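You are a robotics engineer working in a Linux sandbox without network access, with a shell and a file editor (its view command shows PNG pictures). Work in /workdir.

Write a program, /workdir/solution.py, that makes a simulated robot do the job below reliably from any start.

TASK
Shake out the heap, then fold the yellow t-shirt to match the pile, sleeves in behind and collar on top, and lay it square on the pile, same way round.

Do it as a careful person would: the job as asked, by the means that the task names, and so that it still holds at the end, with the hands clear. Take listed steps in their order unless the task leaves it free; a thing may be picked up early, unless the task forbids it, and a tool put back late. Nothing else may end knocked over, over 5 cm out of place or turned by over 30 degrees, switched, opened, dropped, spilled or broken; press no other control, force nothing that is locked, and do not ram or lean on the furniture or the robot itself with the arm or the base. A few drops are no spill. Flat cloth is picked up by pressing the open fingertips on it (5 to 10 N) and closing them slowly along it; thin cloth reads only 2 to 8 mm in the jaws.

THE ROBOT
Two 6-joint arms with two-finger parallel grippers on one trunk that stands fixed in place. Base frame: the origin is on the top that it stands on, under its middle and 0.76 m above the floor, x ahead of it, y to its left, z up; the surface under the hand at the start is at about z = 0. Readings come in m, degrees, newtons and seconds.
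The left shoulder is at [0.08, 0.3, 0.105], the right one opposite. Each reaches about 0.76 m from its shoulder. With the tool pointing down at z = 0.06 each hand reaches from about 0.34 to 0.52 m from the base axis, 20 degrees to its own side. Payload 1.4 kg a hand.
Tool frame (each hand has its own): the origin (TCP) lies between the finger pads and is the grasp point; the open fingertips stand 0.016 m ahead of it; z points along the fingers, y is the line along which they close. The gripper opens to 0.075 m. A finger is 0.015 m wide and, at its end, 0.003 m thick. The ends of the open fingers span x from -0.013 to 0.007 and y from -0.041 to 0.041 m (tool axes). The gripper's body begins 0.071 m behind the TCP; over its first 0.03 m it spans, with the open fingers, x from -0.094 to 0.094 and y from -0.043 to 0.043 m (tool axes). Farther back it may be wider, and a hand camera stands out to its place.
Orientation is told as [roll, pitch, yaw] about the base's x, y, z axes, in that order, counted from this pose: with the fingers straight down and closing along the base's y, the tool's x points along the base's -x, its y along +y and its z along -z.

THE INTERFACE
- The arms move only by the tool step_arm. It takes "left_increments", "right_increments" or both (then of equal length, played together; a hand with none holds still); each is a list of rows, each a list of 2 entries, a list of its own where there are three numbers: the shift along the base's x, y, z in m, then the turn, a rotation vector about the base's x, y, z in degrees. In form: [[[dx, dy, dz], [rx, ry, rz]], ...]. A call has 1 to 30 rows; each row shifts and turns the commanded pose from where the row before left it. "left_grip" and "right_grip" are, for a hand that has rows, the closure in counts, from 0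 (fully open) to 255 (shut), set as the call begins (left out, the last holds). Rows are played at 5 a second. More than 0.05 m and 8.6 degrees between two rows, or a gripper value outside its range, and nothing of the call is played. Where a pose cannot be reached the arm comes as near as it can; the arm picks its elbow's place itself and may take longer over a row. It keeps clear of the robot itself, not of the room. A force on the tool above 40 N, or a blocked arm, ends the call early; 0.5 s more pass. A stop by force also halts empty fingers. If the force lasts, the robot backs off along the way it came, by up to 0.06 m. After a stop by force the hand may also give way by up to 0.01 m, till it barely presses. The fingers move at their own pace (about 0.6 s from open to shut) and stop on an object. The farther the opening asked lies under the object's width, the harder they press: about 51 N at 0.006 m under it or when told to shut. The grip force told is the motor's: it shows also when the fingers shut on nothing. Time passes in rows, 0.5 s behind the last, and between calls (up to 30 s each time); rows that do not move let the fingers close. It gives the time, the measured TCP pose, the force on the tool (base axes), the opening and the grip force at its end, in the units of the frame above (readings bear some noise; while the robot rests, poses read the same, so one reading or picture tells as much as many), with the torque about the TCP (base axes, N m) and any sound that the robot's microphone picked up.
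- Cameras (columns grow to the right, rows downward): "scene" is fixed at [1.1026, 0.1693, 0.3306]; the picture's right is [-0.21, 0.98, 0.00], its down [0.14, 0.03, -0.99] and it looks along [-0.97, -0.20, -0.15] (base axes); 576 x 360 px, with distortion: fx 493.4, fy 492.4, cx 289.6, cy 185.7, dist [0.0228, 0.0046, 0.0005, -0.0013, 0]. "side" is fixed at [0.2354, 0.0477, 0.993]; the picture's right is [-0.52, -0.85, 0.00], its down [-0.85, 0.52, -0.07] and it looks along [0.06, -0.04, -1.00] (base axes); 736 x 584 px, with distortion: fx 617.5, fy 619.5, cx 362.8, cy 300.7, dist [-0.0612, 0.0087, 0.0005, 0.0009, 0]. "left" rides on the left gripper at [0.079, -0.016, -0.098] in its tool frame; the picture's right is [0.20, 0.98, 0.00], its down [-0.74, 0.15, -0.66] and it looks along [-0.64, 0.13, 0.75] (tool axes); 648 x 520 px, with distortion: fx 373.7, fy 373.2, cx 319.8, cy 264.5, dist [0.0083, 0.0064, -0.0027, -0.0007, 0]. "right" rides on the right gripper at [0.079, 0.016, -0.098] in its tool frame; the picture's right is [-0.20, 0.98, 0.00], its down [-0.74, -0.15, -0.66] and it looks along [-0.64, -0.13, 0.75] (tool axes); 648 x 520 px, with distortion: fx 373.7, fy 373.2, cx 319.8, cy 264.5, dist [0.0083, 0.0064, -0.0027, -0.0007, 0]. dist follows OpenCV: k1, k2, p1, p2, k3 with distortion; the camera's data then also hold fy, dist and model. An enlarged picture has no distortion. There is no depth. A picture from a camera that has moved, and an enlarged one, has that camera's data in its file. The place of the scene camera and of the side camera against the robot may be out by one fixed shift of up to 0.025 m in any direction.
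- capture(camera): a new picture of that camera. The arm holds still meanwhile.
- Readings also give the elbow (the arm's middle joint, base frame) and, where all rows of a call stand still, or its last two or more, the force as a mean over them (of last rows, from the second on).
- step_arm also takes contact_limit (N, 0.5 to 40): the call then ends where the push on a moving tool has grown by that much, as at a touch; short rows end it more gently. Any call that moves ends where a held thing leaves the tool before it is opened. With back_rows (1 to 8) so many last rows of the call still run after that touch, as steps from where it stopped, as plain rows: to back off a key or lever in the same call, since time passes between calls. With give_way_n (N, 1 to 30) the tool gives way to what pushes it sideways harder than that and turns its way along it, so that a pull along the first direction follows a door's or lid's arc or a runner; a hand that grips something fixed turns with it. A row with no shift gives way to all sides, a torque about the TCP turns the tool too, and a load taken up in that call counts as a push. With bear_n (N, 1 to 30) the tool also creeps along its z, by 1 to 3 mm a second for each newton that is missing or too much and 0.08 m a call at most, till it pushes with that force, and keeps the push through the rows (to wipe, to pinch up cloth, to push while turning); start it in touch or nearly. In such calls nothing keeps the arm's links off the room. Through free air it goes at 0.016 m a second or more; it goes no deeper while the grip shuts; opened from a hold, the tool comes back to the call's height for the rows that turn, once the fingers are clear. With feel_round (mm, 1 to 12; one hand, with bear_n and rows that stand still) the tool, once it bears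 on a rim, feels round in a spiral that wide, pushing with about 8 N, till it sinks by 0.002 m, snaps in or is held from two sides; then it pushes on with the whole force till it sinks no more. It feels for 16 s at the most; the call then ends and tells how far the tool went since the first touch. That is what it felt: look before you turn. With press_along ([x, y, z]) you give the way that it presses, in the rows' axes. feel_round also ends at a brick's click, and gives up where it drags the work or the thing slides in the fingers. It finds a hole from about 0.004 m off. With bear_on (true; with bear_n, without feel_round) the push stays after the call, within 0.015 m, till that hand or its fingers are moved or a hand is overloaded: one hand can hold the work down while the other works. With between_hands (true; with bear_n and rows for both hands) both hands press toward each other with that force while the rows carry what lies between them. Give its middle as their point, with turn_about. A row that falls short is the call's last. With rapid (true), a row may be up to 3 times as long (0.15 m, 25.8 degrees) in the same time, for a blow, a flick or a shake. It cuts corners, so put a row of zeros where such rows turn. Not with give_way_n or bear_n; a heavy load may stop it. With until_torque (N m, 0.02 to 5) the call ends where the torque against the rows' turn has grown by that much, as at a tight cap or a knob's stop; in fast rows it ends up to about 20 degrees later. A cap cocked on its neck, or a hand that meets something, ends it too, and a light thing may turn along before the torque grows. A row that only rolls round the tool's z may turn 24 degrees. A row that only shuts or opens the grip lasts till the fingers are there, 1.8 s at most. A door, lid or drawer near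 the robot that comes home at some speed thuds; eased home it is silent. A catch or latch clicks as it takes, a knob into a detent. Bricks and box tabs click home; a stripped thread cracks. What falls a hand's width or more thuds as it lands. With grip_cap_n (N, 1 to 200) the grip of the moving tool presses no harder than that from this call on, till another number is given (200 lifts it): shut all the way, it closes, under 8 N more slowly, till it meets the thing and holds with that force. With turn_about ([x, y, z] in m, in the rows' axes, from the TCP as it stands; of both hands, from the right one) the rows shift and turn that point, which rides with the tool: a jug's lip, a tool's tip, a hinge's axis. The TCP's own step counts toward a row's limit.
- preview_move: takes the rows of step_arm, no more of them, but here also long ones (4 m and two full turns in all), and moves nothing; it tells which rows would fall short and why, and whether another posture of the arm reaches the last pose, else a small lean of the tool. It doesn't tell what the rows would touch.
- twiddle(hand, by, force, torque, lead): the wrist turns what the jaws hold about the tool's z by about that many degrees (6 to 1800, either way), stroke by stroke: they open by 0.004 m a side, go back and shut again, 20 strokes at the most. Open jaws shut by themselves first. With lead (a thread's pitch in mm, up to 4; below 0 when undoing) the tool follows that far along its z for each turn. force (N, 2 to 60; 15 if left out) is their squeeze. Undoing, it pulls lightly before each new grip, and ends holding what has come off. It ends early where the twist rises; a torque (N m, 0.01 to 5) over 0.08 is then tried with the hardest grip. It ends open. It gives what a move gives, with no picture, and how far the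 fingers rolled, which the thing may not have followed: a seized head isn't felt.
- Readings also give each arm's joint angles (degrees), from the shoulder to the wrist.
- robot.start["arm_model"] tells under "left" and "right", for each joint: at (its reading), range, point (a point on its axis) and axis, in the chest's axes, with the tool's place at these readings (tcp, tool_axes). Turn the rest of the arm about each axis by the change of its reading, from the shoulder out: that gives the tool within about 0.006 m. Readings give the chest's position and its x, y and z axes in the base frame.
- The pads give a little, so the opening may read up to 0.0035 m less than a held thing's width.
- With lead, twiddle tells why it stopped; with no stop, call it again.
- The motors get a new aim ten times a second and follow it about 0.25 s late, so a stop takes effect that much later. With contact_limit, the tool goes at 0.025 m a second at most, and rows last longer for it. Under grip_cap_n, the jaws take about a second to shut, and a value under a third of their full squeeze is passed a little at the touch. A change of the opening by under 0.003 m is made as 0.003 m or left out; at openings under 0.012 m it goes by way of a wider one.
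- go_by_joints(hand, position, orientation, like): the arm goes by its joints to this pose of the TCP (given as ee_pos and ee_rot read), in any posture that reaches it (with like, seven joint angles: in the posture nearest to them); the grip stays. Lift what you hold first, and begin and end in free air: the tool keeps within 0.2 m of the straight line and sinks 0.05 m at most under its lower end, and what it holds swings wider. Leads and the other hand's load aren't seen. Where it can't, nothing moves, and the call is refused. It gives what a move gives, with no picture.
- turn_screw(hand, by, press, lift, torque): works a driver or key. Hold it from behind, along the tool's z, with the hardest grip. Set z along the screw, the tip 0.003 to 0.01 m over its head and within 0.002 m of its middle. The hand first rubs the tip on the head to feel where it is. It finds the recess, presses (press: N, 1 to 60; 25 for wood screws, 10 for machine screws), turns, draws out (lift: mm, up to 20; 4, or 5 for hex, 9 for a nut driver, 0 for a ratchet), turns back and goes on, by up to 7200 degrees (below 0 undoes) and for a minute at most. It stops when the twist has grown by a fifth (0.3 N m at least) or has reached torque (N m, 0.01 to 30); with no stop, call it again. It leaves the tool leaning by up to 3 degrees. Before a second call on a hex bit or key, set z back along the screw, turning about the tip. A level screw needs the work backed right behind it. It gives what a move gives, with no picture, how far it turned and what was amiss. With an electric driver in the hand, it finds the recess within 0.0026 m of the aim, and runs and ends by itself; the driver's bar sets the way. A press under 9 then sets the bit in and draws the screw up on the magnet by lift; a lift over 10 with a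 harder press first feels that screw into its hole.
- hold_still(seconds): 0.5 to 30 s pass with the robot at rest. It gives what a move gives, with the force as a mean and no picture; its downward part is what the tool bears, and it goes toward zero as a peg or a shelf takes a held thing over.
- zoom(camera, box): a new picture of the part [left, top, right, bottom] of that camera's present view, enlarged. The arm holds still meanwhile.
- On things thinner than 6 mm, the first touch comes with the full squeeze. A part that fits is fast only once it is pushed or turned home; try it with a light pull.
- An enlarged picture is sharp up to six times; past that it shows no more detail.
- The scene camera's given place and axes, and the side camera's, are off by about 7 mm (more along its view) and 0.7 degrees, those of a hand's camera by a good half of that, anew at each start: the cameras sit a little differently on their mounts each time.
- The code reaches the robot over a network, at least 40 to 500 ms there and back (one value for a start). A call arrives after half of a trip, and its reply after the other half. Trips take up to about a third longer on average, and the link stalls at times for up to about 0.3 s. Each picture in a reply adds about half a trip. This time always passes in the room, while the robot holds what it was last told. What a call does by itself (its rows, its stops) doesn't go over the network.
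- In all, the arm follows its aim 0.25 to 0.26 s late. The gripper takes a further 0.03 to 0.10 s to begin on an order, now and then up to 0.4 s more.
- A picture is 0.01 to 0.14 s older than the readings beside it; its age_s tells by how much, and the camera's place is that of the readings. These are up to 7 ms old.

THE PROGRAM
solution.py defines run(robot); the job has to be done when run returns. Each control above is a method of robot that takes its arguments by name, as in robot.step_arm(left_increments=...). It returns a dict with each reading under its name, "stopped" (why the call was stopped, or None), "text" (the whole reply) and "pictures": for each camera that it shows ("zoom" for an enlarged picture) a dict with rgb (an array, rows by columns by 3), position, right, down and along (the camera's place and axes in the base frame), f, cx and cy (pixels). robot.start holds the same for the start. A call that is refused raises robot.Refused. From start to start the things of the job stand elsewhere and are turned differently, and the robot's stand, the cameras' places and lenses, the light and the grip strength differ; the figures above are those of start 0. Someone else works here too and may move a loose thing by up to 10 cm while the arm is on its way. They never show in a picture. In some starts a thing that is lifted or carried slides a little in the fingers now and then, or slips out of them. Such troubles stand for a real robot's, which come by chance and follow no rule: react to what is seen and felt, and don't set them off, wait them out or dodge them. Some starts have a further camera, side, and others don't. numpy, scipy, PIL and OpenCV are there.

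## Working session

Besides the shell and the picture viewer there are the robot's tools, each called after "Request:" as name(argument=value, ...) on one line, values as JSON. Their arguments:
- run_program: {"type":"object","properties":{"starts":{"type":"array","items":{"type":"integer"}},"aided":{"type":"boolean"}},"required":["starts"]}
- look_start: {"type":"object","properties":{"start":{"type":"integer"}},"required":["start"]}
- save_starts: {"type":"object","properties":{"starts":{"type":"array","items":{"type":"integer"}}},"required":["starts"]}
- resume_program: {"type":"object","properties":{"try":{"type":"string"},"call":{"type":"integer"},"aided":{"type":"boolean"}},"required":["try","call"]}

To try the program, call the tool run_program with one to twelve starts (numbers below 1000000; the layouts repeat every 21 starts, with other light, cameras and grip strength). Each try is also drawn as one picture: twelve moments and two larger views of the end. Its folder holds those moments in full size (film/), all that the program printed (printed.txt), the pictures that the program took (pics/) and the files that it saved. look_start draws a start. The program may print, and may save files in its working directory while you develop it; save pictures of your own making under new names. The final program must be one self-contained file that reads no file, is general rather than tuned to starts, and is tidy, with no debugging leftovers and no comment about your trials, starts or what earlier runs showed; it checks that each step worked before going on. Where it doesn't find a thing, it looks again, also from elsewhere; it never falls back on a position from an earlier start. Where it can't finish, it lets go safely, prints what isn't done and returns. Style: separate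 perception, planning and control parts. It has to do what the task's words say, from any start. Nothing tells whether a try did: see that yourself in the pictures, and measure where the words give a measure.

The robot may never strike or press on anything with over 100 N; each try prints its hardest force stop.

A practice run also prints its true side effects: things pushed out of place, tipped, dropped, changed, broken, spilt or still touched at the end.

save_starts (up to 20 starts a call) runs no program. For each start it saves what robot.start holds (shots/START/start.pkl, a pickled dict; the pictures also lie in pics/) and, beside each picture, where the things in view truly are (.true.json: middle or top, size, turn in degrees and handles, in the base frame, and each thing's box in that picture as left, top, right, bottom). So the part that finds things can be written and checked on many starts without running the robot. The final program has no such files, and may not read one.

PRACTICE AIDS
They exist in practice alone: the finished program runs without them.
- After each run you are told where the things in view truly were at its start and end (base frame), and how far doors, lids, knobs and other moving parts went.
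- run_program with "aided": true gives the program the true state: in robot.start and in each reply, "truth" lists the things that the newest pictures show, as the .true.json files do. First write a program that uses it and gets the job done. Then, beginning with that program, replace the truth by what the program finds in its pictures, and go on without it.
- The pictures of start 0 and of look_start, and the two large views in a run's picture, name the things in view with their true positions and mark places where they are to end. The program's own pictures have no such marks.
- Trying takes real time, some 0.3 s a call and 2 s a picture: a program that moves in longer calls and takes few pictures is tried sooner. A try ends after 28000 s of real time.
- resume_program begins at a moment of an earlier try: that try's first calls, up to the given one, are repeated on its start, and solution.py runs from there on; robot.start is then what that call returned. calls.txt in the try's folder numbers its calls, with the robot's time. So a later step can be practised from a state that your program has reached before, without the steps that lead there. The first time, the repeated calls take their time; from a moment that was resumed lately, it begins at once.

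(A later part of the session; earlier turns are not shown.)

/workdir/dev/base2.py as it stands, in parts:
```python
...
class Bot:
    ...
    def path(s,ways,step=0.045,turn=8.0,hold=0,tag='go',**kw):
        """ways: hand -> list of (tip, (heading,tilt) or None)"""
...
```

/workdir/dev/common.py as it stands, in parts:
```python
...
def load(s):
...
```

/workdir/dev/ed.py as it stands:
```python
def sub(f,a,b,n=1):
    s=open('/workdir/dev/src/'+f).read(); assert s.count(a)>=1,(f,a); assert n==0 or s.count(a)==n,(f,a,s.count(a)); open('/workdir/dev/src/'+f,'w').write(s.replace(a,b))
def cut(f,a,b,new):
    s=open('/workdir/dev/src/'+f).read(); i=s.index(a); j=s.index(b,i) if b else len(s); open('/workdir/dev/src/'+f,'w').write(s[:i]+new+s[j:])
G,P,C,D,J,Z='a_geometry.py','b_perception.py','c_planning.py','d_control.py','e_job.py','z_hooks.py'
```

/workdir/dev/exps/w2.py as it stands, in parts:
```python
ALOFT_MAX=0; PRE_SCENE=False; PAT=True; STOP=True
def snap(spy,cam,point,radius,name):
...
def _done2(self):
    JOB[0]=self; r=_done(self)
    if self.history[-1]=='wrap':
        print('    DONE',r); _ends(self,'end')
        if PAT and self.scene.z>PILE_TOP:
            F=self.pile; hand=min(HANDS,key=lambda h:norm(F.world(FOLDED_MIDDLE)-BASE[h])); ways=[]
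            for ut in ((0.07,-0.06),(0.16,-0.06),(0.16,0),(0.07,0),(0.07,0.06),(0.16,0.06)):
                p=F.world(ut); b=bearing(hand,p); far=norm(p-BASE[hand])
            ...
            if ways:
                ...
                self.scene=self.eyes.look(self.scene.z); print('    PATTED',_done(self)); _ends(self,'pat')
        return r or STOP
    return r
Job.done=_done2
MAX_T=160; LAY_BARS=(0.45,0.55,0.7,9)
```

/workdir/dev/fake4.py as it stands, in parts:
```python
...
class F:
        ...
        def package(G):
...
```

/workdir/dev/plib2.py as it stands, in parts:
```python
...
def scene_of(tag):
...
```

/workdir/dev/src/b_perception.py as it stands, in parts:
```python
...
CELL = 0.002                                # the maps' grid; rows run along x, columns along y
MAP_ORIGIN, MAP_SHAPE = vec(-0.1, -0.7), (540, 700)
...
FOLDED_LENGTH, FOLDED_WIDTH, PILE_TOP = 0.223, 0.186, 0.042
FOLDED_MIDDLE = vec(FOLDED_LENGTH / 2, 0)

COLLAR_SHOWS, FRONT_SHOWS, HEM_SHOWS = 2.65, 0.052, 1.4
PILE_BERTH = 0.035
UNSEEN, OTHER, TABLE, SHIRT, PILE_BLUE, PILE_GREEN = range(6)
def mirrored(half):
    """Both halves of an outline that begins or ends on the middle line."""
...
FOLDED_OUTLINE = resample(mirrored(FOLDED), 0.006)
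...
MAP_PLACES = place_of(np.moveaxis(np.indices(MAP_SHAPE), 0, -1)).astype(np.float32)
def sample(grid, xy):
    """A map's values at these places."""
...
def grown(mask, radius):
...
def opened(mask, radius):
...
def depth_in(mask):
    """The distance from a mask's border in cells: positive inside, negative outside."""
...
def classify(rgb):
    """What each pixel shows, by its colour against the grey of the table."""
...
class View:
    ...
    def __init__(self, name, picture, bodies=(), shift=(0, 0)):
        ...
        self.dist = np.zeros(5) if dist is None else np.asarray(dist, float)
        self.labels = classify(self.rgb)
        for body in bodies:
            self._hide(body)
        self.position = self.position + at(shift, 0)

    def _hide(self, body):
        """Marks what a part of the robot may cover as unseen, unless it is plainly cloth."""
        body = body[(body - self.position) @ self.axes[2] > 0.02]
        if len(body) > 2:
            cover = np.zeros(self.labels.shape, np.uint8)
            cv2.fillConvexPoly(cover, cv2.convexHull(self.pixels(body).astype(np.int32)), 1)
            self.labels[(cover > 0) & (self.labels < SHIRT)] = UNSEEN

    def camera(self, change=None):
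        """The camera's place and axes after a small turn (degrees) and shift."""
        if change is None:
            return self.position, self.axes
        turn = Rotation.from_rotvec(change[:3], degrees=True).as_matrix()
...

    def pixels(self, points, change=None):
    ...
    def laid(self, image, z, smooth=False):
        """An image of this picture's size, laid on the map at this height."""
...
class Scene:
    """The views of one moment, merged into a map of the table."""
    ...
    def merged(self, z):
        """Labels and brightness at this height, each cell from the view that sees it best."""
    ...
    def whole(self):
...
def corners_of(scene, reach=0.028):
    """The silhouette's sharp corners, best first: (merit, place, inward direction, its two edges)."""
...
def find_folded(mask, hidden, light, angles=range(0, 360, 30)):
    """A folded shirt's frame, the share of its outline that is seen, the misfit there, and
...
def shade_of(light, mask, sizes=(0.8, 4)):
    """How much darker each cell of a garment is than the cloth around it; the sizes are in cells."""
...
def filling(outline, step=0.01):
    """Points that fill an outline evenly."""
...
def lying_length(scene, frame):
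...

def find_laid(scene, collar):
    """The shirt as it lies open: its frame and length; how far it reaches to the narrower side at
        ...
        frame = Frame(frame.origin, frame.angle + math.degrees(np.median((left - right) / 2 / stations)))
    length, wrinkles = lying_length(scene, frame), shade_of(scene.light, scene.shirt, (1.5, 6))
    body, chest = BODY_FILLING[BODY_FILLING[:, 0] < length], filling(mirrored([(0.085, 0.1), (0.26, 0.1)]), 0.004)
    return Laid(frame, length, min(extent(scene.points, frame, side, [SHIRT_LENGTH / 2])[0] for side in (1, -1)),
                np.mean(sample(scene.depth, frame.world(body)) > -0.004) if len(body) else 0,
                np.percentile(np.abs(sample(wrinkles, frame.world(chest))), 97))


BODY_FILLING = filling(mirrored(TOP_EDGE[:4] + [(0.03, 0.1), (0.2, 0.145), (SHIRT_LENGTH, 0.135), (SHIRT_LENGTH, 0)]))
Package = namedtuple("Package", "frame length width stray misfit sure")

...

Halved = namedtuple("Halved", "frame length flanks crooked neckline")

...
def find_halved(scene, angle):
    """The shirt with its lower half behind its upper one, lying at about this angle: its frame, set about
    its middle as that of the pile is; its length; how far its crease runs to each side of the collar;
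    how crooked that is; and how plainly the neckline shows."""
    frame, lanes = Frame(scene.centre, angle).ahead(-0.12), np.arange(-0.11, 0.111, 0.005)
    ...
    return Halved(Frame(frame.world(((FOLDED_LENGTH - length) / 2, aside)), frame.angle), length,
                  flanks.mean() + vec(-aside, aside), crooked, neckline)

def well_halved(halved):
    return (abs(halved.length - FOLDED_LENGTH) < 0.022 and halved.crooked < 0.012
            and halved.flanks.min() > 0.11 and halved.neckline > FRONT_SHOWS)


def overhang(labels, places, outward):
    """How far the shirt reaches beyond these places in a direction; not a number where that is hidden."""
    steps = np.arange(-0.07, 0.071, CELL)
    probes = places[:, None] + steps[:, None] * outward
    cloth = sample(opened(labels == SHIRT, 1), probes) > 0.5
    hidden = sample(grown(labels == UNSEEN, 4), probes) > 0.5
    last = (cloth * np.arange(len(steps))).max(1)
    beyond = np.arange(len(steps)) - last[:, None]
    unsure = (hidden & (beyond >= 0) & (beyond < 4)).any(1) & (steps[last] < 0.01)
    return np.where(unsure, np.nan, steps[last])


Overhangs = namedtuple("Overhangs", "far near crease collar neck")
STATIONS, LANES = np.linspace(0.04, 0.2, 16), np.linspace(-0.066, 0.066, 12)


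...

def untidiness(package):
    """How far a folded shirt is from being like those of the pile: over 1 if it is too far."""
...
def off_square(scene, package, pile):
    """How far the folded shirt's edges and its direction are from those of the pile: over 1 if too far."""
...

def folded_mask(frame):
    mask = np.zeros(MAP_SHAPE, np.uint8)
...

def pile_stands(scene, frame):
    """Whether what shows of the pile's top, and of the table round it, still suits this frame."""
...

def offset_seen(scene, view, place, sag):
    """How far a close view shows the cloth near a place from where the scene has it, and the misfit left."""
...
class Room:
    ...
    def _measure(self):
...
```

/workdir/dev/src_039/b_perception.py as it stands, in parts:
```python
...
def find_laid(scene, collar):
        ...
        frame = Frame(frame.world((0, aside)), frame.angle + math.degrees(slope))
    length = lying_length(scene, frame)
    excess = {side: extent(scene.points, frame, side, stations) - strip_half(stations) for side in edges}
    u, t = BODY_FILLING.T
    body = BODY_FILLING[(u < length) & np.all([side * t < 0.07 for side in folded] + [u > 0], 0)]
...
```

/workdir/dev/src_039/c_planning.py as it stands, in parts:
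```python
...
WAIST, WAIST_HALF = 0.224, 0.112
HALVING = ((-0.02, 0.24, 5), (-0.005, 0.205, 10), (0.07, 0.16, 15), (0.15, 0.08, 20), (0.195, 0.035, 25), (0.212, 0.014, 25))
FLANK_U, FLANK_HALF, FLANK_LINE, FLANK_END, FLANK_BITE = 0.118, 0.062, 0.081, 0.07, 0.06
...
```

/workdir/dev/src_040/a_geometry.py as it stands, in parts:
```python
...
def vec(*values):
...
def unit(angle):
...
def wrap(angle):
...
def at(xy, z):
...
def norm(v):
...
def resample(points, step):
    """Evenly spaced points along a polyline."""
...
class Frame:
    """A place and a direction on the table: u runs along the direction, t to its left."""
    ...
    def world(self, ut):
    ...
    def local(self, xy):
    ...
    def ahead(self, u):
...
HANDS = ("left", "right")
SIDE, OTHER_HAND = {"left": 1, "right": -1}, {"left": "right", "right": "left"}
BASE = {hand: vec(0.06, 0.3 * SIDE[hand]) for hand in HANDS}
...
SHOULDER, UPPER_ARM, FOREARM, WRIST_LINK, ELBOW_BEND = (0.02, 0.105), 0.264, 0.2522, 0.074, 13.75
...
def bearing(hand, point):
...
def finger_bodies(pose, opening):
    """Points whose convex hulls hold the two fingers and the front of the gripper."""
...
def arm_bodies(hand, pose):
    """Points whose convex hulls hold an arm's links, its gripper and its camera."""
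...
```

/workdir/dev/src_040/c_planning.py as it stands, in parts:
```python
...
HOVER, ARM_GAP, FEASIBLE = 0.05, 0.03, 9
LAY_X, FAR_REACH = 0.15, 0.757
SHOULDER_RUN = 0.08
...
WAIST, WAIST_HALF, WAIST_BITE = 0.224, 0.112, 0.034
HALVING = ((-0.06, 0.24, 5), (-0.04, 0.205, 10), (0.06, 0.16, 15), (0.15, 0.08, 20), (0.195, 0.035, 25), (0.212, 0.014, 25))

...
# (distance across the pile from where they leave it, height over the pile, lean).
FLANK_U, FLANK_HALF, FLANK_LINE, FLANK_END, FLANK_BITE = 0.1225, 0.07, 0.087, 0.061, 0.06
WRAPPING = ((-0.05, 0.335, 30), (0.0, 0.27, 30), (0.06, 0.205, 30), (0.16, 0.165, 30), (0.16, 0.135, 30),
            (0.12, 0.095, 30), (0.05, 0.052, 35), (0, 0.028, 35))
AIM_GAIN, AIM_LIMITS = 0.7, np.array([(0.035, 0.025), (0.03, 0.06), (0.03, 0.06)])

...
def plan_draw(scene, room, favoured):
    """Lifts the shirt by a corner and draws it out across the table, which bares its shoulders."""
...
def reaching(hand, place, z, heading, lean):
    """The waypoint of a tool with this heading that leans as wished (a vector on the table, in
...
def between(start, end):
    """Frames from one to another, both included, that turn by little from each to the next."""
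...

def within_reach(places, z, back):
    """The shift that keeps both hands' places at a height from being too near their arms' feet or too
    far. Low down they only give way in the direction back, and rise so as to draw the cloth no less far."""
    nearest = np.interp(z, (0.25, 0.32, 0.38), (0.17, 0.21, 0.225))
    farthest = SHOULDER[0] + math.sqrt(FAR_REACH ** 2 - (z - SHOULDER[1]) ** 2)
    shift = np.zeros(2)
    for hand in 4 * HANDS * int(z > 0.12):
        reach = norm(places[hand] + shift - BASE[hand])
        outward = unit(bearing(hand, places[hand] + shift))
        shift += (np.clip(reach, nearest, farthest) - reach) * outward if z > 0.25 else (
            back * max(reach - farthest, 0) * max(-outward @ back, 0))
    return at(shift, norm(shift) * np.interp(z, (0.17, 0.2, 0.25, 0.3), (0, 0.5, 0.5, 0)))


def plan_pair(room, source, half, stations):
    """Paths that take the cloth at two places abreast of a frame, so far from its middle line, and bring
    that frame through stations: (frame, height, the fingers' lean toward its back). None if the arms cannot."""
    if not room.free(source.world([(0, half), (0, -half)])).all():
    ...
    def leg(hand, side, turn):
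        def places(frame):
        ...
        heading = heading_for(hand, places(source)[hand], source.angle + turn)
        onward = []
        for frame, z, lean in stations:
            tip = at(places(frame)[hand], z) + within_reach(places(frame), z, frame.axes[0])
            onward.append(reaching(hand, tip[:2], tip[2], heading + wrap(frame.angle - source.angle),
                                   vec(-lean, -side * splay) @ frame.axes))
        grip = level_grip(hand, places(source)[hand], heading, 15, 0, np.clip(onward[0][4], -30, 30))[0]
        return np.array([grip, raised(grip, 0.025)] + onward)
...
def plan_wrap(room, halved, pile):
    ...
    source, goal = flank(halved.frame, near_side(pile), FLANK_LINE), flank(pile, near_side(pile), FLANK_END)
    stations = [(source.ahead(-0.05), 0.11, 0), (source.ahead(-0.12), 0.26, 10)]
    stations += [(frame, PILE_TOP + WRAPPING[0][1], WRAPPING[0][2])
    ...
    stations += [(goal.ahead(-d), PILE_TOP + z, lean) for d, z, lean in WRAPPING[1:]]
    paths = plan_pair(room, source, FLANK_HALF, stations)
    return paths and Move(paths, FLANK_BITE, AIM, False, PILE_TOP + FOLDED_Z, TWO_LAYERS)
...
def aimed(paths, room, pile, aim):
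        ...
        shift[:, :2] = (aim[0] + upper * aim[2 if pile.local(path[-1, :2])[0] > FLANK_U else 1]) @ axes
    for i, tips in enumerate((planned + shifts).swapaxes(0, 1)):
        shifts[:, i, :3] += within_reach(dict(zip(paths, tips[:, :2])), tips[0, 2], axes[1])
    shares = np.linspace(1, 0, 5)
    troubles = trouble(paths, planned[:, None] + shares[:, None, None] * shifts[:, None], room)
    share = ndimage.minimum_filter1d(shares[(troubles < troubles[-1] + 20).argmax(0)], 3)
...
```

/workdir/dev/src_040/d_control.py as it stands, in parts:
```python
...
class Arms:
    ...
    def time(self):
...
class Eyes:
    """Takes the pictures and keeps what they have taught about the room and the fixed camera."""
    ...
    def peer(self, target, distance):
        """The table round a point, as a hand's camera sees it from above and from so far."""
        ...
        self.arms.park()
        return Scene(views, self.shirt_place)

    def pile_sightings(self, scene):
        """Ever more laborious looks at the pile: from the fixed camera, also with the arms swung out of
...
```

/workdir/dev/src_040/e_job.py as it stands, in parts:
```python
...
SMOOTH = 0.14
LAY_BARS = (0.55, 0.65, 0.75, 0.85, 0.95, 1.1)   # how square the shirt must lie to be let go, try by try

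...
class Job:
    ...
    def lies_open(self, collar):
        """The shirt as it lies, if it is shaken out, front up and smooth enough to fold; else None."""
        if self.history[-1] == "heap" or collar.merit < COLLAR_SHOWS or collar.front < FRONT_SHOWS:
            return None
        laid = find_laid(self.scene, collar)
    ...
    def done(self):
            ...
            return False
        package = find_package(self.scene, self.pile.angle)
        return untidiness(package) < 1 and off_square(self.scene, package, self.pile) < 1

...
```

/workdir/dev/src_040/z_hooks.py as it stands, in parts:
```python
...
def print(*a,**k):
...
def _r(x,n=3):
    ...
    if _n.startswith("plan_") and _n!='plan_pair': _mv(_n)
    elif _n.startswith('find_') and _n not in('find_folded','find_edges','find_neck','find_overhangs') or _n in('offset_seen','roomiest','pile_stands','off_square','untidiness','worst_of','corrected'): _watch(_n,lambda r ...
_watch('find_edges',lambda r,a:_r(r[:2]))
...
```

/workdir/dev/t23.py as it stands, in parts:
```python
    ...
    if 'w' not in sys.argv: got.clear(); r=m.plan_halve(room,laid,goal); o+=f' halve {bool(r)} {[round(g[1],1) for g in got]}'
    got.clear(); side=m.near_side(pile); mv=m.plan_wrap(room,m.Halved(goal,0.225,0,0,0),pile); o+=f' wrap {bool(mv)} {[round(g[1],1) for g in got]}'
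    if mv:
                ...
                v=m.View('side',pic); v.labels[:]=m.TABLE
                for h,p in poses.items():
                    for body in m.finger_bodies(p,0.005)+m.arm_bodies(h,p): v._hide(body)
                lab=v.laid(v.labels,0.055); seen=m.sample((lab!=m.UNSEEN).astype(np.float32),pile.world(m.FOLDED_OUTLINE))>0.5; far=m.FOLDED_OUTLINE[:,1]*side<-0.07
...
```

```bash
cd /workdir/dev; cat > /tmp/e1.py <<'EOF'
from ed import *
cut(P,"        self.labels = classify(self.rgb)\n","    def camera(self, change=None):",'''        self.labels = classify(self.rgb)
        self.hide(bodies)
        self.position = self.position + at(shift, 0)

    def hide(self, bodies):
        """Marks as unseen what the robot's parts may cover, unless it is plainly cloth, and what is dark near them."""
        cover = np.zeros(self.labels.shape, np.uint8)
        for body in bodies:
            body = body[(body - self.position) @ self.axes[2] > 0.02]
            if len(body) > 2:
                cv2.fillConvexPoly(cover, cv2.convexHull(self.pixels(body).astype(np.int32)), 1)
        light = self.rgb.max(2)
        dark = light < 0.45 * np.median(light[self.labels == TABLE]) if (self.labels == TABLE).any() else False
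        near = depth_in(cover > 0) > -25
        self.labels[(self.labels < SHIRT) & ((cover > 0) | near & dark)] = UNSEEN

''')
cut(P,"def overhang(labels, places, outward):","Overhangs = namedtuple",'''def overhang(labels, places, outward):
    """How far the shirt reaches beyond these places of the pile's edge; not a number where that is
    hidden, or where it falls short and the pile does not show in its stead."""
    steps = np.arange(-0.07, 0.071, CELL)
    probes = places[:, None] + steps[:, None] * outward
    cloth, hidden, pile = (sample(mask, probes) > 0.5 for mask in (
        opened(labels == SHIRT, 1), grown(labels == UNSEEN, 4), opened(labels >= PILE_BLUE, 1)))
    last = (cloth * np.arange(len(steps))).max(1)
    beyond = np.arange(len(steps)) - last[:, None]
    unsure = (hidden & (beyond >= 0) & (beyond < 4)).any(1) & (steps[last] < 0.01)
    unsure |= ~(pile & (beyond > 0) & (beyond < 6)).any(1) & (steps[last] < -0.012)
    return np.where(unsure, np.nan, steps[last])


''')
sub(P,"COLLAR_SHOWS, FRONT_SHOWS, HEM_SHOWS = 2.65, 0.052, 1.4","COLLAR_SHOWS, FRONT_SHOWS, HEM_SHOWS = 2.65, 0.048, 1.4")
sub(C,"LAY_X, FAR_REACH = 0.15, 0.757","LAY_X, FAR_REACH = 0.15, 0.766")
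sub(C,"HALVING = ((-0.06, 0.24, 5), (-0.04, 0.205, 10), (0.06, 0.16, 15),","HALVING = ((-0.02, 0.24, 5), (-0.005, 0.205, 10), (0.07, 0.16, 15),")
cut(C,"FLANK_U, FLANK_HALF","AIM_GAIN",'''FLANK_U, FLANK_HALF, FLANK_LINE, FLANK_END, FLANK_BITE = 0.1225, 0.07, 0.087, 0.07, 0.055
WRAPPING = ((-0.02, 0.335, 30), (0.03, 0.27, 30), (0.09, 0.205, 30), (0.185, 0.165, 30), (0.185, 0.135, 30),
            (0.135, 0.095, 30), (0.055, 0.05, 40), (0, 0.021, 45))
LEAD = 0.3
''')
cut(C,"def within_reach(","def plan_pair(",'''def within_reach(places, z, back):
    """The hands' places at a height, shifted so that neither is too near its arm's foot or too far. Low
    down they only give way in the direction back, and only in that does one go a little without the other."""
    nearest = np.interp(z, (0.25, 0.32, 0.38), (0.17, 0.21, 0.225))
    farthest = SHOULDER[0] + math.sqrt(FAR_REACH ** 2 - (z - SHOULDER[1]) ** 2)
    shifts = {hand: np.zeros(2) for hand in HANDS}
    for hand in 4 * HANDS * int(z > 0.12):
        place = places[hand] + shifts[hand]
        reach, outward = norm(place - BASE[hand]), unit(bearing(hand, place))
        shifts[hand] += (np.clip(reach, nearest, farthest) - reach) * outward if z > 0.25 else (
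            back * max(reach - farthest, 0) * max(-outward @ back, 0))
        alone = np.clip((shifts[hand] - shifts[OTHER_HAND[hand]]) @ back, -0.03, 0.03)
        shifts[OTHER_HAND[hand]] = shifts[hand] - alone * back
    return {hand: places[hand] + shifts[hand] for hand in HANDS}


''')
sub(C,'''        onward = []
        for frame, z, lean in stations:
            tip = at(places(frame)[hand], z) + within_reach(places(frame), z, frame.axes[0])
            onward.append(reaching(hand, tip[:2], tip[2], heading + wrap(frame.angle - source.angle),
                                   vec(-lean, -side * splay) @ frame.axes))
''','''        onward = [reaching(hand, within_reach(places(frame), z, frame.axes[0])[hand], z,
                           heading + wrap(frame.angle - source.angle), vec(-lean, -side * splay) @ frame.axes)
                  for frame, z, lean in stations]
''')
cut(C,"    stations = [(source.ahead(-0.05), 0.11, 0), (source.ahead(-0.12), 0.26, 10)]","    paths = plan_pair(room, source, FLANK_HALF",'''    farthest = goal.ahead(-max(d for d, _, _ in WRAPPING)).world([(0, FLANK_HALF), (0, -FLANK_HALF)])
    lead = LEAD * max(max(norm(farthest - BASE[hand]).min() for hand in HANDS) - FAR_REACH, 0)
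    down = [(goal.ahead(-d - lead * (z > 0.2)), PILE_TOP + z, lean) for d, z, lean in WRAPPING]
    stations = [(source.ahead(-0.05), 0.11, 0), (source.ahead(-0.12), 0.26, 10)]
    stations += [(frame, *down[0][1:]) for frame in between(source.ahead(-0.14), down[0][0])] + down[1:]
''')
sub(C,'''    for i, tips in enumerate((planned + shifts).swapaxes(0, 1)):
        shifts[:, i, :3] += within_reach(dict(zip(paths, tips[:, :2])), tips[0, 2], axes[1])
''','''    for i, tips in enumerate((planned + shifts).swapaxes(0, 1)):
        reached = within_reach(dict(zip(paths, tips[:, :2])), tips[0, 2], axes[1])
        shifts[:, i, :2] = [reached[hand] - path[i, :2] for hand, path in paths.items()]
''')
sub(J,"LAY_BARS = (0.55, 0.65, 0.75, 0.85, 0.95, 1.1)  ","LAY_BARS = (0.6, 0.7, 0.85, 1.1)            ")
sub('../t23.py','''                for h,p in poses.items():
                    for body in m.finger_bodies(p,0.005)+m.arm_bodies(h,p): v._hide(body)''','''                v.hide([body for h,p in poses.items() for body in m.finger_bodies(p,0.005)+m.arm_bodies(h,p)])''')
EOF
PYTHONPATH=. python3 /tmp/e1.py; grep -n "_hide" *.py exps/*.py | head; python3 build.py; cat plib2.py; time python3 t23.py "*range(21)" | cut -c1-220
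```

```text
import sys,glob,re,types; sys.path.insert(0,'/workdir')
from common import *
import solution as m
def scene_of(tag):
    r,rest=tag.split('/'); s,n=rest.split(':'); d=f'/workdir/runs/{r}_start{s}'
    im=rd(f'{d}/map_{int(n):03d}.png'); z=np.load(f'{d}/lab_{int(n):03d}.npz')
    sc=m.Scene.__new__(m.Scene); sc.labels=z['labels']; sc.z=float(z['z']); sc.light=im.mean(2).astype(np.float32); sc.views=[]
    sc.shirt=m.shirt_in(sc.labels,m.vec(0.35,0)); sc.depth=m.depth_in(sc.shirt)*m.CELL; sc.points=m.MAP_PLACES[sc.shirt].astype(float)
    sc.centre,sc.area=sc.points.mean(0),len(sc.points)*m.CELL**2; sc.border=m.place_of(m.border_of(sc.shirt)); sc.seen=np.ones(len(sc.border),bool); sc.im=im
    room=m.Room(); room.labels=z['room'].copy() if 'room' in z else room.labels; room.learn(sc); return sc,room
def tile(sc,text,W=200,box=(0.08,0.66,-0.33,0.25)):
    x0,x1,y0,y1=box; im=sc.im[int((x0+0.1)/0.002):int((x1+0.1)/0.002),int((y0+0.7)/0.002):int((y1+0.7)/0.002)][::-1,::-1]
    im=cv2.resize(im,(W,W),interpolation=cv2.INTER_AREA).astype(np.float32); im=np.clip(im*215/np.percentile(im,99),0,255).astype(np.uint8).copy()
    for k,t in enumerate(text.split('\n')): cv2.putText(im,t,(2,12+13*k),0,0.42,(255,0,0),1)
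    return im
0 pile ([0.313,-0.337],46.0) goal ([0.346,-0.025],143.0) halve True [np.float64(0.1)] wrap True [np.float64(0.6)] dmax 0.185 | 0: 0.98 (np.float64(0.73),np.float64(1.0)) | 21: 0.73 (np.float64(0.79),np.float64(1.0)) | 40
1 pile ([0.344,-0.373],52.0) goal ([0.332,-0.07],146.0) halve True [np.float64(0.2)] wrap True [np.float64(1.1)] dmax 0.175 | 1: 0.52 (np.float64(0.44),np.float64(0.38)) | 22: 0.8 (np.float64(0.78),np.float64(1.0))
2 pile ([0.339,0.272],170.0) goal ([0.356,-0.035],143.0) halve True [np.float64(0.7)] wrap True [np.float64(1.8)] dmax 0.185 | 2: 1.0 (np.float64(0.49),np.float64(0.79)) | 23: 1.0 (np.float64(0.68),np.float64(1.0))
3 pile ([0.418,-0.363],31.0) goal ([0.346,-0.035],143.0) halve True [np.float64(0.1)] wrap True [np.float64(1.0)] dmax 0.116 | 3: 0.92 (np.float64(0.77),np.float64(1.0)) | 24: 0.59 (np.float64(0.37),np.float64(0.05)) | 6
4 pile ([0.324,0.264],-157.0) goal ([0.36,-0.01],140.0) halve True [np.float64(0.6)] wrap True [np.float64(1.5)] dmax 0.185 | 4: 1.0 (np.float64(0.55),np.float64(0.72)) | 25: 1.0 (np.float64(0.57),np.float64(0.74))
5 pile ([0.299,0.301],-160.0) goal ([0.36,0.0],140.0) halve True [np.float64(0.3)] wrap True [np.float64(1.7)] dmax 0.185 | 5: 1.0 (np.float64(0.51),np.float64(0.69)) | 26: 1.0 (np.float64(0.72),np.float64(1.0))
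6 pile ([0.307,0.287],-178.0) goal ([0.36,-0.01],140.0) halve True [np.float64(0.4)] wrap True [np.float64(1.0)] dmax 0.185 | 6: 0.88 (np.float64(0.82),np.float64(1.0)) | 27: 1.0 (np.float64(0.84),np.float64(1.0))
7 pile ([0.342,-0.329],38.0) goal ([0.346,-0.035],143.0) halve True [np.float64(0.1)] wrap True [np.float64(0.9)] dmax 0.182 | 7: 0.59 (np.float64(0.72),np.float64(1.0)) | 28: 0.83 (np.float64(0.68),np.float64(0.69))
8 pile ([0.713,-0.03],79.0) goal ([0.36,0.0],140.0) halve True [np.float64(0.1)] wrap True [np.float64(1.1)] dmax 0.155 | 8: 1.0 (np.float64(0.64),np.float64(1.0)) | 29: 1.0 (np.float64(0.66),np.float64(1.0))
9 pile ([0.35,0.301],-162.0) goal ([0.36,0.0],140.0) halve True [np.float64(0.4)] wrap True [np.float64(1.9)] dmax 0.179 | 9: 0.06 (np.float64(0.01),np.float64(0.0)) | 30: 1.0 (np.float64(0.79),np.float64(1.0))
10 pile ([0.356,0.271],-170.0) goal ([0.36,-0.02],140.0) halve True [np.float64(0.5)] wrap True [np.float64(1.2)] dmax 0.185 | 10: 1.0 (np.float64(0.81),np.float64(1.0)) | 31: 1.0 (np.float64(0.65),np.float64(0.95))
11 pile ([0.325,-0.281],59.0) goal ([0.33,0.01],140.0) halve True [np.float64(0.1)] wrap True [np.float64(0.4)] dmax 0.185 | 11: 1.0 (np.float64(0.84),np.float64(1.0)) | 32: 1.0 (np.float64(0.75),np.float64(1.0))
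12 pile ([0.325,-0.364],76.0) goal ([0.326,-0.055],143.0) halve True [np.float64(0.1)] wrap True [np.float64(1.7)] dmax 0.185 | 12: 0.52 (np.float64(0.73),np.float64(1.0)) | 33: 0.52 (np.float64(0.72),np.float64(1.0)) | 
13 pile ([0.309,-0.342],41.0) goal ([0.326,-0.045],143.0) halve True [np.float64(0.1)] wrap True [np.float64(0.7)] dmax 0.185 | 13: 0.66 (np.float64(0.7),np.float64(1.0)) | 34: 1.0 (np.float64(0.74),np.float64(1.0)) | 10
14 pile ([0.75,0.02],79.0) goal ([0.36,0.0],140.0) halve True [np.float64(0.1)] wrap True [np.float64(1.5)] dmax 0.129 | 14: 0.78 (np.float64(0.48),np.float64(0.49)) | 35: 0.84 (np.float64(0.39),np.float64(0.49)) | 2345:
15 pile ([0.319,0.272],165.0) goal ([0.364,-0.015],137.0) halve True [np.float64(1.0)] wrap True [np.float64(2.2)] dmax 0.185 | 15: 0.95 (np.float64(0.75),np.float64(1.0)) | 36: 1.0 (np.float64(0.45),np.float64(0.77))
16 pile ([0.427,-0.306],65.0) goal ([0.36,0.0],140.0) halve True [np.float64(0.1)] wrap True [np.float64(1.7)] dmax 0.185 | 16: 0.69 (np.float64(0.64),np.float64(0.69)) | 37: 0.89 (np.float64(0.73),np.float64(0.69))
17 pile ([0.359,-0.322],59.0) goal ([0.36,-0.01],140.0) halve True [np.float64(0.1)] wrap True [np.float64(0.4)] dmax 0.185 | 17: 1.0 (np.float64(0.76),np.float64(1.0)) | 38: 1.0 (np.float64(0.8),np.float64(1.0))
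18 pile ([0.426,-0.307],36.0) goal ([0.36,0.0],140.0) halve True [np.float64(0.1)] wrap True [np.float64(0.6)] dmax 0.161 | 18: 0.84 (np.float64(0.59),np.float64(0.72)) | 39: 0.98 (np.float64(0.76),np.float64(1.0)) | 123
19 pile ([0.338,0.268],175.0) goal ([0.356,-0.035],143.0) halve True [np.float64(0.6)] wrap True [np.float64(0.7)] dmax 0.185 | 19: 1.0 (np.float64(0.65),np.float64(1.0))
20 pile ([0.325,-0.264],44.0) goal ([0.32,0.02],140.0) halve True [np.float64(0.1)] wrap True [np.float64(0.4)] dmax 0.185 | 20: 1.0 (np.float64(0.73),np.float64(1.0))
real	1m28.192s
user	2m21.693s
sys	0m4.458s
```

```bash
cd /workdir/dev; cat > /tmp/e2.py <<'EOF'
from ed import *
cut(P,"Package = namedtuple(","Halved = namedtuple(",'''Package = namedtuple("Package", "frame length width stray misfit bare")


def find_package(scene, angle):
    """The folded shirt on the pile: its frame, set about its middle as that of the pile is; its size; the
    most by which anything sticks out; how far its outline is from that of the pile's shirts; and how
    wide a strip of the pile it leaves bare. Where its outline is hidden it is taken to be as wished."""
    hidden = scene.labels == UNSEEN
    folded = find_folded(scene.shirt, hidden, scene.light, [angle])
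    wished = resample(FOLDED_OUTLINE, CELL)
    border = np.vstack([folded.frame.local(scene.border[scene.seen]),
                        wished[sample(grown(hidden, 3), folded.frame.world(wished)) > 0.5]])
    low, high = np.percentile(border, (2, 98), axis=0)
    stray = np.abs(np.percentile(border, (0, 100), axis=0) - np.percentile(border, (5, 95), axis=0)).max()
    frame = Frame(folded.frame.world((low + high) / 2 - FOLDED_MIDDLE), folded.frame.angle)
    pile = opened(scene.merged(PILE_TOP - 0.01)[0] == PILE_BLUE, 2) & (norm(MAP_PLACES - scene.centre) < 0.25)
    bare = depth_in(pile).max() * 2 * CELL
    return Package(frame, *(high - low), stray, folded.misfit, max(bare, 0))


''')
cut(P,"def untidiness(package):","def folded_mask(",'''def untidiness(package, pile):
    """How far a folded shirt is from being like those of the pile and square on it: over 1 if it is too far."""
    return max(abs(package.length - FOLDED_LENGTH) / 0.025, abs(package.width - FOLDED_WIDTH) / 0.027,
               package.stray / 0.016, package.misfit / 0.008, package.bare / 0.03,
               norm(package.frame.world(FOLDED_MIDDLE) - pile.world(FOLDED_MIDDLE)) / 0.04,
               abs(wrap(package.frame.angle - pile.angle)) / 12)


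''')
cut(P,"def pile_stands(","def offset_seen(","")
sub(P,'''Halved = namedtuple("Halved", "frame length flanks crooked neckline")''','''Halved = namedtuple("Halved", "frame length flanks crooked neckline rumpled")''')
sub(P,'''    how crooked that is; and how plainly the neckline shows."""''','''    how crooked that is; and how plainly the neckline shows, and wrinkles on the chest."""''')
sub(P,'''                  flanks.mean() + vec(-aside, aside), crooked, neckline)''','''                  flanks.mean() + vec(-aside, aside), crooked, neckline, wrinkles_on(scene, frame, 0.075, 0.2))''')
sub(P,'''    length, wrinkles = lying_length(scene, frame), shade_of(scene.light, scene.shirt, (1.5, 6))
    body, chest = BODY_FILLING[BODY_FILLING[:, 0] < length], filling(mirrored([(0.085, 0.1), (0.26, 0.1)]), 0.004)
''','''    length = lying_length(scene, frame)
    body = BODY_FILLING[BODY_FILLING[:, 0] < length]
''')
sub(P,'''                np.percentile(np.abs(sample(wrinkles, frame.world(chest))), 97))''','''                wrinkles_on(scene, frame, 0.085, 0.26))''')
sub(P,'''def find_laid(scene, collar):''','''def wrinkles_on(scene, frame, start, end):
    """How plainly wrinkles show on the body between two distances from the collar."""
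    chest = frame.world(filling(mirrored([(start, 0.1), (end, 0.1)]), 0.004))
    return np.percentile(np.abs(sample(shade_of(scene.light, scene.shirt, (1.5, 6)), chest)), 97)


def find_laid(scene, collar):''')
sub(P,'''            and halved.flanks.min() > 0.11 and halved.neckline > FRONT_SHOWS)''','''            and halved.flanks.min() > 0.11 and halved.neckline > FRONT_SHOWS and halved.rumpled < 0.13)''')
sub(D,'''        return Scene(views, self.shirt_place)

    def pile_sightings''','''        return Scene(views, target[:2], target[2])

    def inspect(self, scene):
        """The shirt of a scene as the one camera shows it that sees the most of its outline."""
        scenes = [Scene(scene.views[:len(self.fixed)], scene.centre, scene.z)]
        if not scenes[0].whole():
            scenes.append(self.peer(at(scene.centre, scene.z), 0.3))
        return max((s for s in scenes if s.shirt is not None), key=lambda s: s.seen.mean(), default=scene)

    def pile_sightings''')
sub(J,'''        package = find_package(self.scene, self.pile.angle)
        return untidiness(package) < 1 and off_square(self.scene, package, self.pile) < 1''','''        return untidiness(find_package(self.eyes.inspect(self.scene), self.pile.angle), self.pile) < 1''')
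sub(J,'''        if self.history[-1] == "heap" or collar.merit < COLLAR_SHOWS or collar.front < FRONT_SHOWS:
            return None''','''        expected = self.history[-1] == "hem" and abs(wrap(collar.frame.angle)) > 135
        if self.history[-1] == "heap" or collar.merit < COLLAR_SHOWS - 0.65 * expected or collar.front < FRONT_SHOWS:
            return None''')
sub(Z,"'pile_stands','off_square',","")
sub('../t23.py',"m.Halved(goal,0.225,0,0,0)","m.Halved(goal,0.225,0,0,0,0)")
EOF
PYTHONPATH=. python3 /tmp/e2.py; python3 build.py; cat > t41.py <<'EOF'
from plib2 import *
import glob,re
for d in sorted(glob.glob('/workdir/runs/040_start*'))+sorted(glob.glob('/workdir/runs/039_start*')):
    r,s=re.search(r'(\d+)_start(\d+)',d).groups(); last=None
    for l in open(d+'/log.txt'):
        if 'LOOK' in l: last=int(l.split()[1]); nv=l.split()[3]
        if 'find_pile' in l and 'None' not in l: pile=eval(l.split('find_pile')[1])[0]
        if 'find_halved' in l:
            sc,room=scene_of(f'{r}/{s}:{last}'); h=m.find_halved(sc,eval(l.split('find_halved')[1])[0][1]); print(r,s,'halved',m._r(h)[1:],m.well_halved(h))
        if 'DONE' in l:
            sc,room=scene_of(f'{r}/{s}:{last}'); sc.seen=m.sample(m.grown(sc.labels==0,3),sc.border)<0.5; sc.merged=lambda z:(sc.labels,None); F=m.Frame(*pile)
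            if sc.z>0.05: p=m.find_package(sc,F.angle); print(r,s,'   package views',nv,m._r(p)[1:],m._r(m.untidiness(p,F)))
EOF
python3 t41.py; rm -f log.txt
```

```text
040 10 halved [0.2203, [0.189, 0.129], 0.0017, 0.0693, 0.0893] True
040 10    package views 1 [0.2206, 0.1721, 0.0037, 0.0074, 0.03] 1.1119
040 17 halved [0.2262, [0.16, 0.156], 0.0029, 0.0873, 0.0724] True
040 17    package views 1 [0.2166, 0.1812, 0.0044, 0.002, 0.018] 0.6
040 2 halved [0.2292, [0.157, 0.161], 0.0022, 0.0768, 0.038] True
040 2    package views 1 [0.2195, 0.1821, 0.0099, 0.0027, 0.01] 0.6192
040 29 halved [0.2215, [0.145, 0.169], 0.001, 0.0816, 0.0771] True
040 29    package views 1 [0.2301, 0.17, 0.0094, 0.0052, 0.0372] 1.2383
040 35 halved [0.2252, [0.151, 0.151], 0.0023, 0.0969, 0.0429] True
040 35    package views 3 [0.2252, 0.1815, 0.0055, 0.0027, 0.0284] 0.9454
040 5 halved [0.2267, [0.156, 0.156], 0.0026, 0.0712, 0.0455] True
040 5    package views 1 [0.2109, 0.1791, 0.0061, 0.004, 0.0068] 0.5029
040 6 halved [0.2272, [0.16, 0.144], 0.0029, 0.0925, 0.1182] True
040 6    package views 3 [0.2232, 0.1908, 0.007, 0.0061, 0.026] 0.8667
040 9 halved [0.2292, [0.168, 0.148], 0.0029, 0.0669, 0.0858] True
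040 9    package views 3 [0.212, 0.1905, 0.0083, 0.0069, 0.0124] 0.8571
039 10 halved [0.2308, [0.168, 0.14], 0.0013, 0.0795, 0.0543] True
039 12 halved [0.2423, [0.162, 0.146], 0.0016, 0.0856, 0.0811] True
039 12 halved [0.2424, [0.162, 0.146], 0.0017, 0.0755, 0.0835] True
039 15 halved [0.2366, [0.118, 0.134], 0.0077, 0.0813, 0.1232] True
039 17 halved [0.2482, [0.114, 0.182], 0.0044, 0.0714, 0.0528] False
039 19 halved [0.236, [0.16, 0.156], 0.0012, 0.0846, 0.0783] True
039 19 halved [0.236, [0.161, 0.157], 0.0012, 0.0832, 0.0748] True
039 2 halved [0.2261, [0.155, 0.163], 0.0017, 0.0823, 0.0358] True
039 29 halved [0.2251, [0.148, 0.172], 0.0017, 0.0878, 0.0465] True
039 37 halved [0.2287, [0.141, 0.141], 0.0017, 0.0996, 0.0677] True
039 4 halved [0.2262, [0.138, 0.154], 0.0039, 0.0893, 0.1866] False
039 5 halved [0.2261, [0.153, 0.157], 0.0022, 0.0683, 0.0443] True
039 6 halved [0.2712, [0.173, 0.093], 0.003, 0.0758, 0.1099] FalseTraceback (most recent call last):
  File "/workdir/dev/t41.py", line 7, in <module>
    if 'find_pile' in l and 'None' not in l: pile=eval(l.split('find_pile')[1])[0]
                                                  ~~~~^^^^^^^^^^^^^^^^^^^^^^^^^
  File "<string>", line 1, in <module>
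NameError: name 'job' is not defined
```

Request:
save_starts(starts=[45,56,66,77,50,60])

```text
shots/45: start.pkl, pics/000_scene.true.json, pics/000_right.true.json, pics/000_left.true.json, pics/000_side.true.json
shots/56: start.pkl, pics/000_scene.true.json, pics/000_right.true.json, pics/000_left.true.json, pics/000_side.true.json
shots/66: start.pkl, pics/000_scene.true.json, pics/000_right.true.json, pics/000_left.true.json, pics/000_side.true.json
shots/77: start.pkl, pics/000_scene.true.json, pics/000_right.true.json, pics/000_left.true.json, pics/000_side.true.json
shots/50: start.pkl, pics/000_scene.true.json, pics/000_right.true.json, pics/000_left.true.json, pics/000_side.true.json
shots/60: start.pkl, pics/000_scene.true.json, pics/000_right.true.json, pics/000_left.true.json, pics/000_side.true.json
```

```bash
cd /workdir/dev; cat > t42.py <<'EOF'
from plib2 import *
import glob,re,time
for d in sorted(glob.glob('/workdir/runs/040_start*')):
    r,s=re.search(r'(\d+)_start(\d+)',d).groups(); last=None
    for l in open(d+'/log.txt'):
        if 'LOOK' in l: last=int(l.split()[1]); nv=l.split()[3]
        if 'DONE' in l:
            sc,room=scene_of(f'{r}/{s}:{last}'); room.labels=np.load(f'{d}/lab_{last:03d}.npz')['room']; room._measure(); t=time.time()
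            mv=m.plan_draw(sc,room,m.vec(-4,-5)); print(s,len(m.corners_of(sc)),mv and {h:m._r(p[2],2) for h,p in mv.paths.items()},round(time.time()-t,1))
EOF
python3 t42.py; rm -f log.txt
cat > /tmp/e3.py <<'EOF'
s=open('exps/w2.py').read()
i=s.index("        if PAT and"); j=s.index("        return r or STOP")
s=s[:i]+"        if REDO and self.arms.time()<200:\n            global MAX_T\n            MAX_T=self.arms.time()+1; return False\n"+s[j:]
s=s.replace("PAT=True","REDO=False").replace("LAY_BARS=(0.45,0.55,0.7,9)","LAY_BARS=(0.55,0.7,0.85,9)").replace("MAX_T=160","MAX_T=170")
s+='''_insp=Eyes.inspect
def _insp2(self,scene):
    sc=_insp(self,scene); im=np.zeros(MAP_SHAPE+(3,),np.uint8)
    for v in sc.views:
        b=v.laid(v.labels,sc.z)!=UNSEEN; im[b]=v.laid(v.rgb,sc.z,True)[b]
    cv2.imwrite('insp_%03d.png'%self.robot.n,im[...,::-1]); print('    INSPECT',[v.name for v in sc.views],_r(sc.seen.mean())); return sc
Eyes.inspect=_insp2
'''
open('exps/w3.py','w').write(s)
EOF
python3 /tmp/e3.py; sed -n 26,42p exps/w3.py
```

```text
10 4 {'left': [0.41, 0.22, 0.04, 4.21, 22.93, 0.15]} 0.9
17 4 {'right': [0.38, -0.42, 0.04, 49.77, 16.48, -0.04]} 0.6
2 4 {'right': [0.23, 0.23, 0.04, 51.94, 43.4, -0.05]} 0.7
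29 4 {'right': [0.65, -0.08, 0.04, 40.74, 56.13, 0.08]} 0.5
35 3 {'right': [0.69, -0.06, 0.04, 30.05, 53.63, 0.02]} 0.7
5 4 {'right': [0.23, 0.22, 0.04, 18.5, 48.16, -0.04]} 0.9
6 5 {'left': [0.37, 0.23, 0.04, -79.6, 9.64, -0.01]} 0.9
9 5 {'right': [0.28, 0.21, 0.04, 16.74, 54.71, -0.07]} 0.8
Job.lay_square=_ls2
def _ends(job,name):
    for cam in ('side','scene'): snap(job.eyes.robot,cam,at(job.pile.world(FOLDED_MIDDLE),0.05),0.17,name)
    worst_of(find_overhangs(job.scene,job.pile,near_side(job.pile)))
_done=Job.done
def _done2(self):
    JOB[0]=self; r=_done(self)
    if self.history[-1]=='wrap':
        print('    DONE',r); _ends(self,'end')
        if REDO and self.arms.time()<200:
            global MAX_T
            MAX_T=self.arms.time()+1; return False
        return r or STOP
    return r
Job.done=_done2
MAX_T=170; LAY_BARS=(0.55,0.7,0.85,9)
_insp=Eyes.inspect
```

```bash
cd /workdir/dev; cat > v41.py <<'EOF'
R=dict(REDO=True)
V={3:{},45:dict(LEAD=0.7),24:{},35:{},56:dict(LEAD=0.8),8:R,18:R,0:R,12:{},1:{},6:R,9:{}}
EOF
python3 build.py v41.py exps/w3.py; rm -rf src_041; cp -r src src_041; python3 -c "import ast;ast.parse(open('/workdir/solution.py').read())"; timeout 600 python3 fake4.py 3 2>&1 | tail -12 | cut -c1-200; rm -f log.txt; python3 build.py v41.py exps/w3.py
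```

```text
3 t=141 draw shake ([0.13, 0.09], -27) hem ([0.57, -0.08], 168) halve([0.447, -0.114], 146) (carry([-0.009, 0.013], 1)) (carry([-0.009, 0.013], 1)) (carry([-0.002, 0.005], 1)) (carry([-0.002, 0.005], 
       (0, 1, 'r row 28 [0.3  0.19 0.47] margin 31 jump 27 crowd 0')
```

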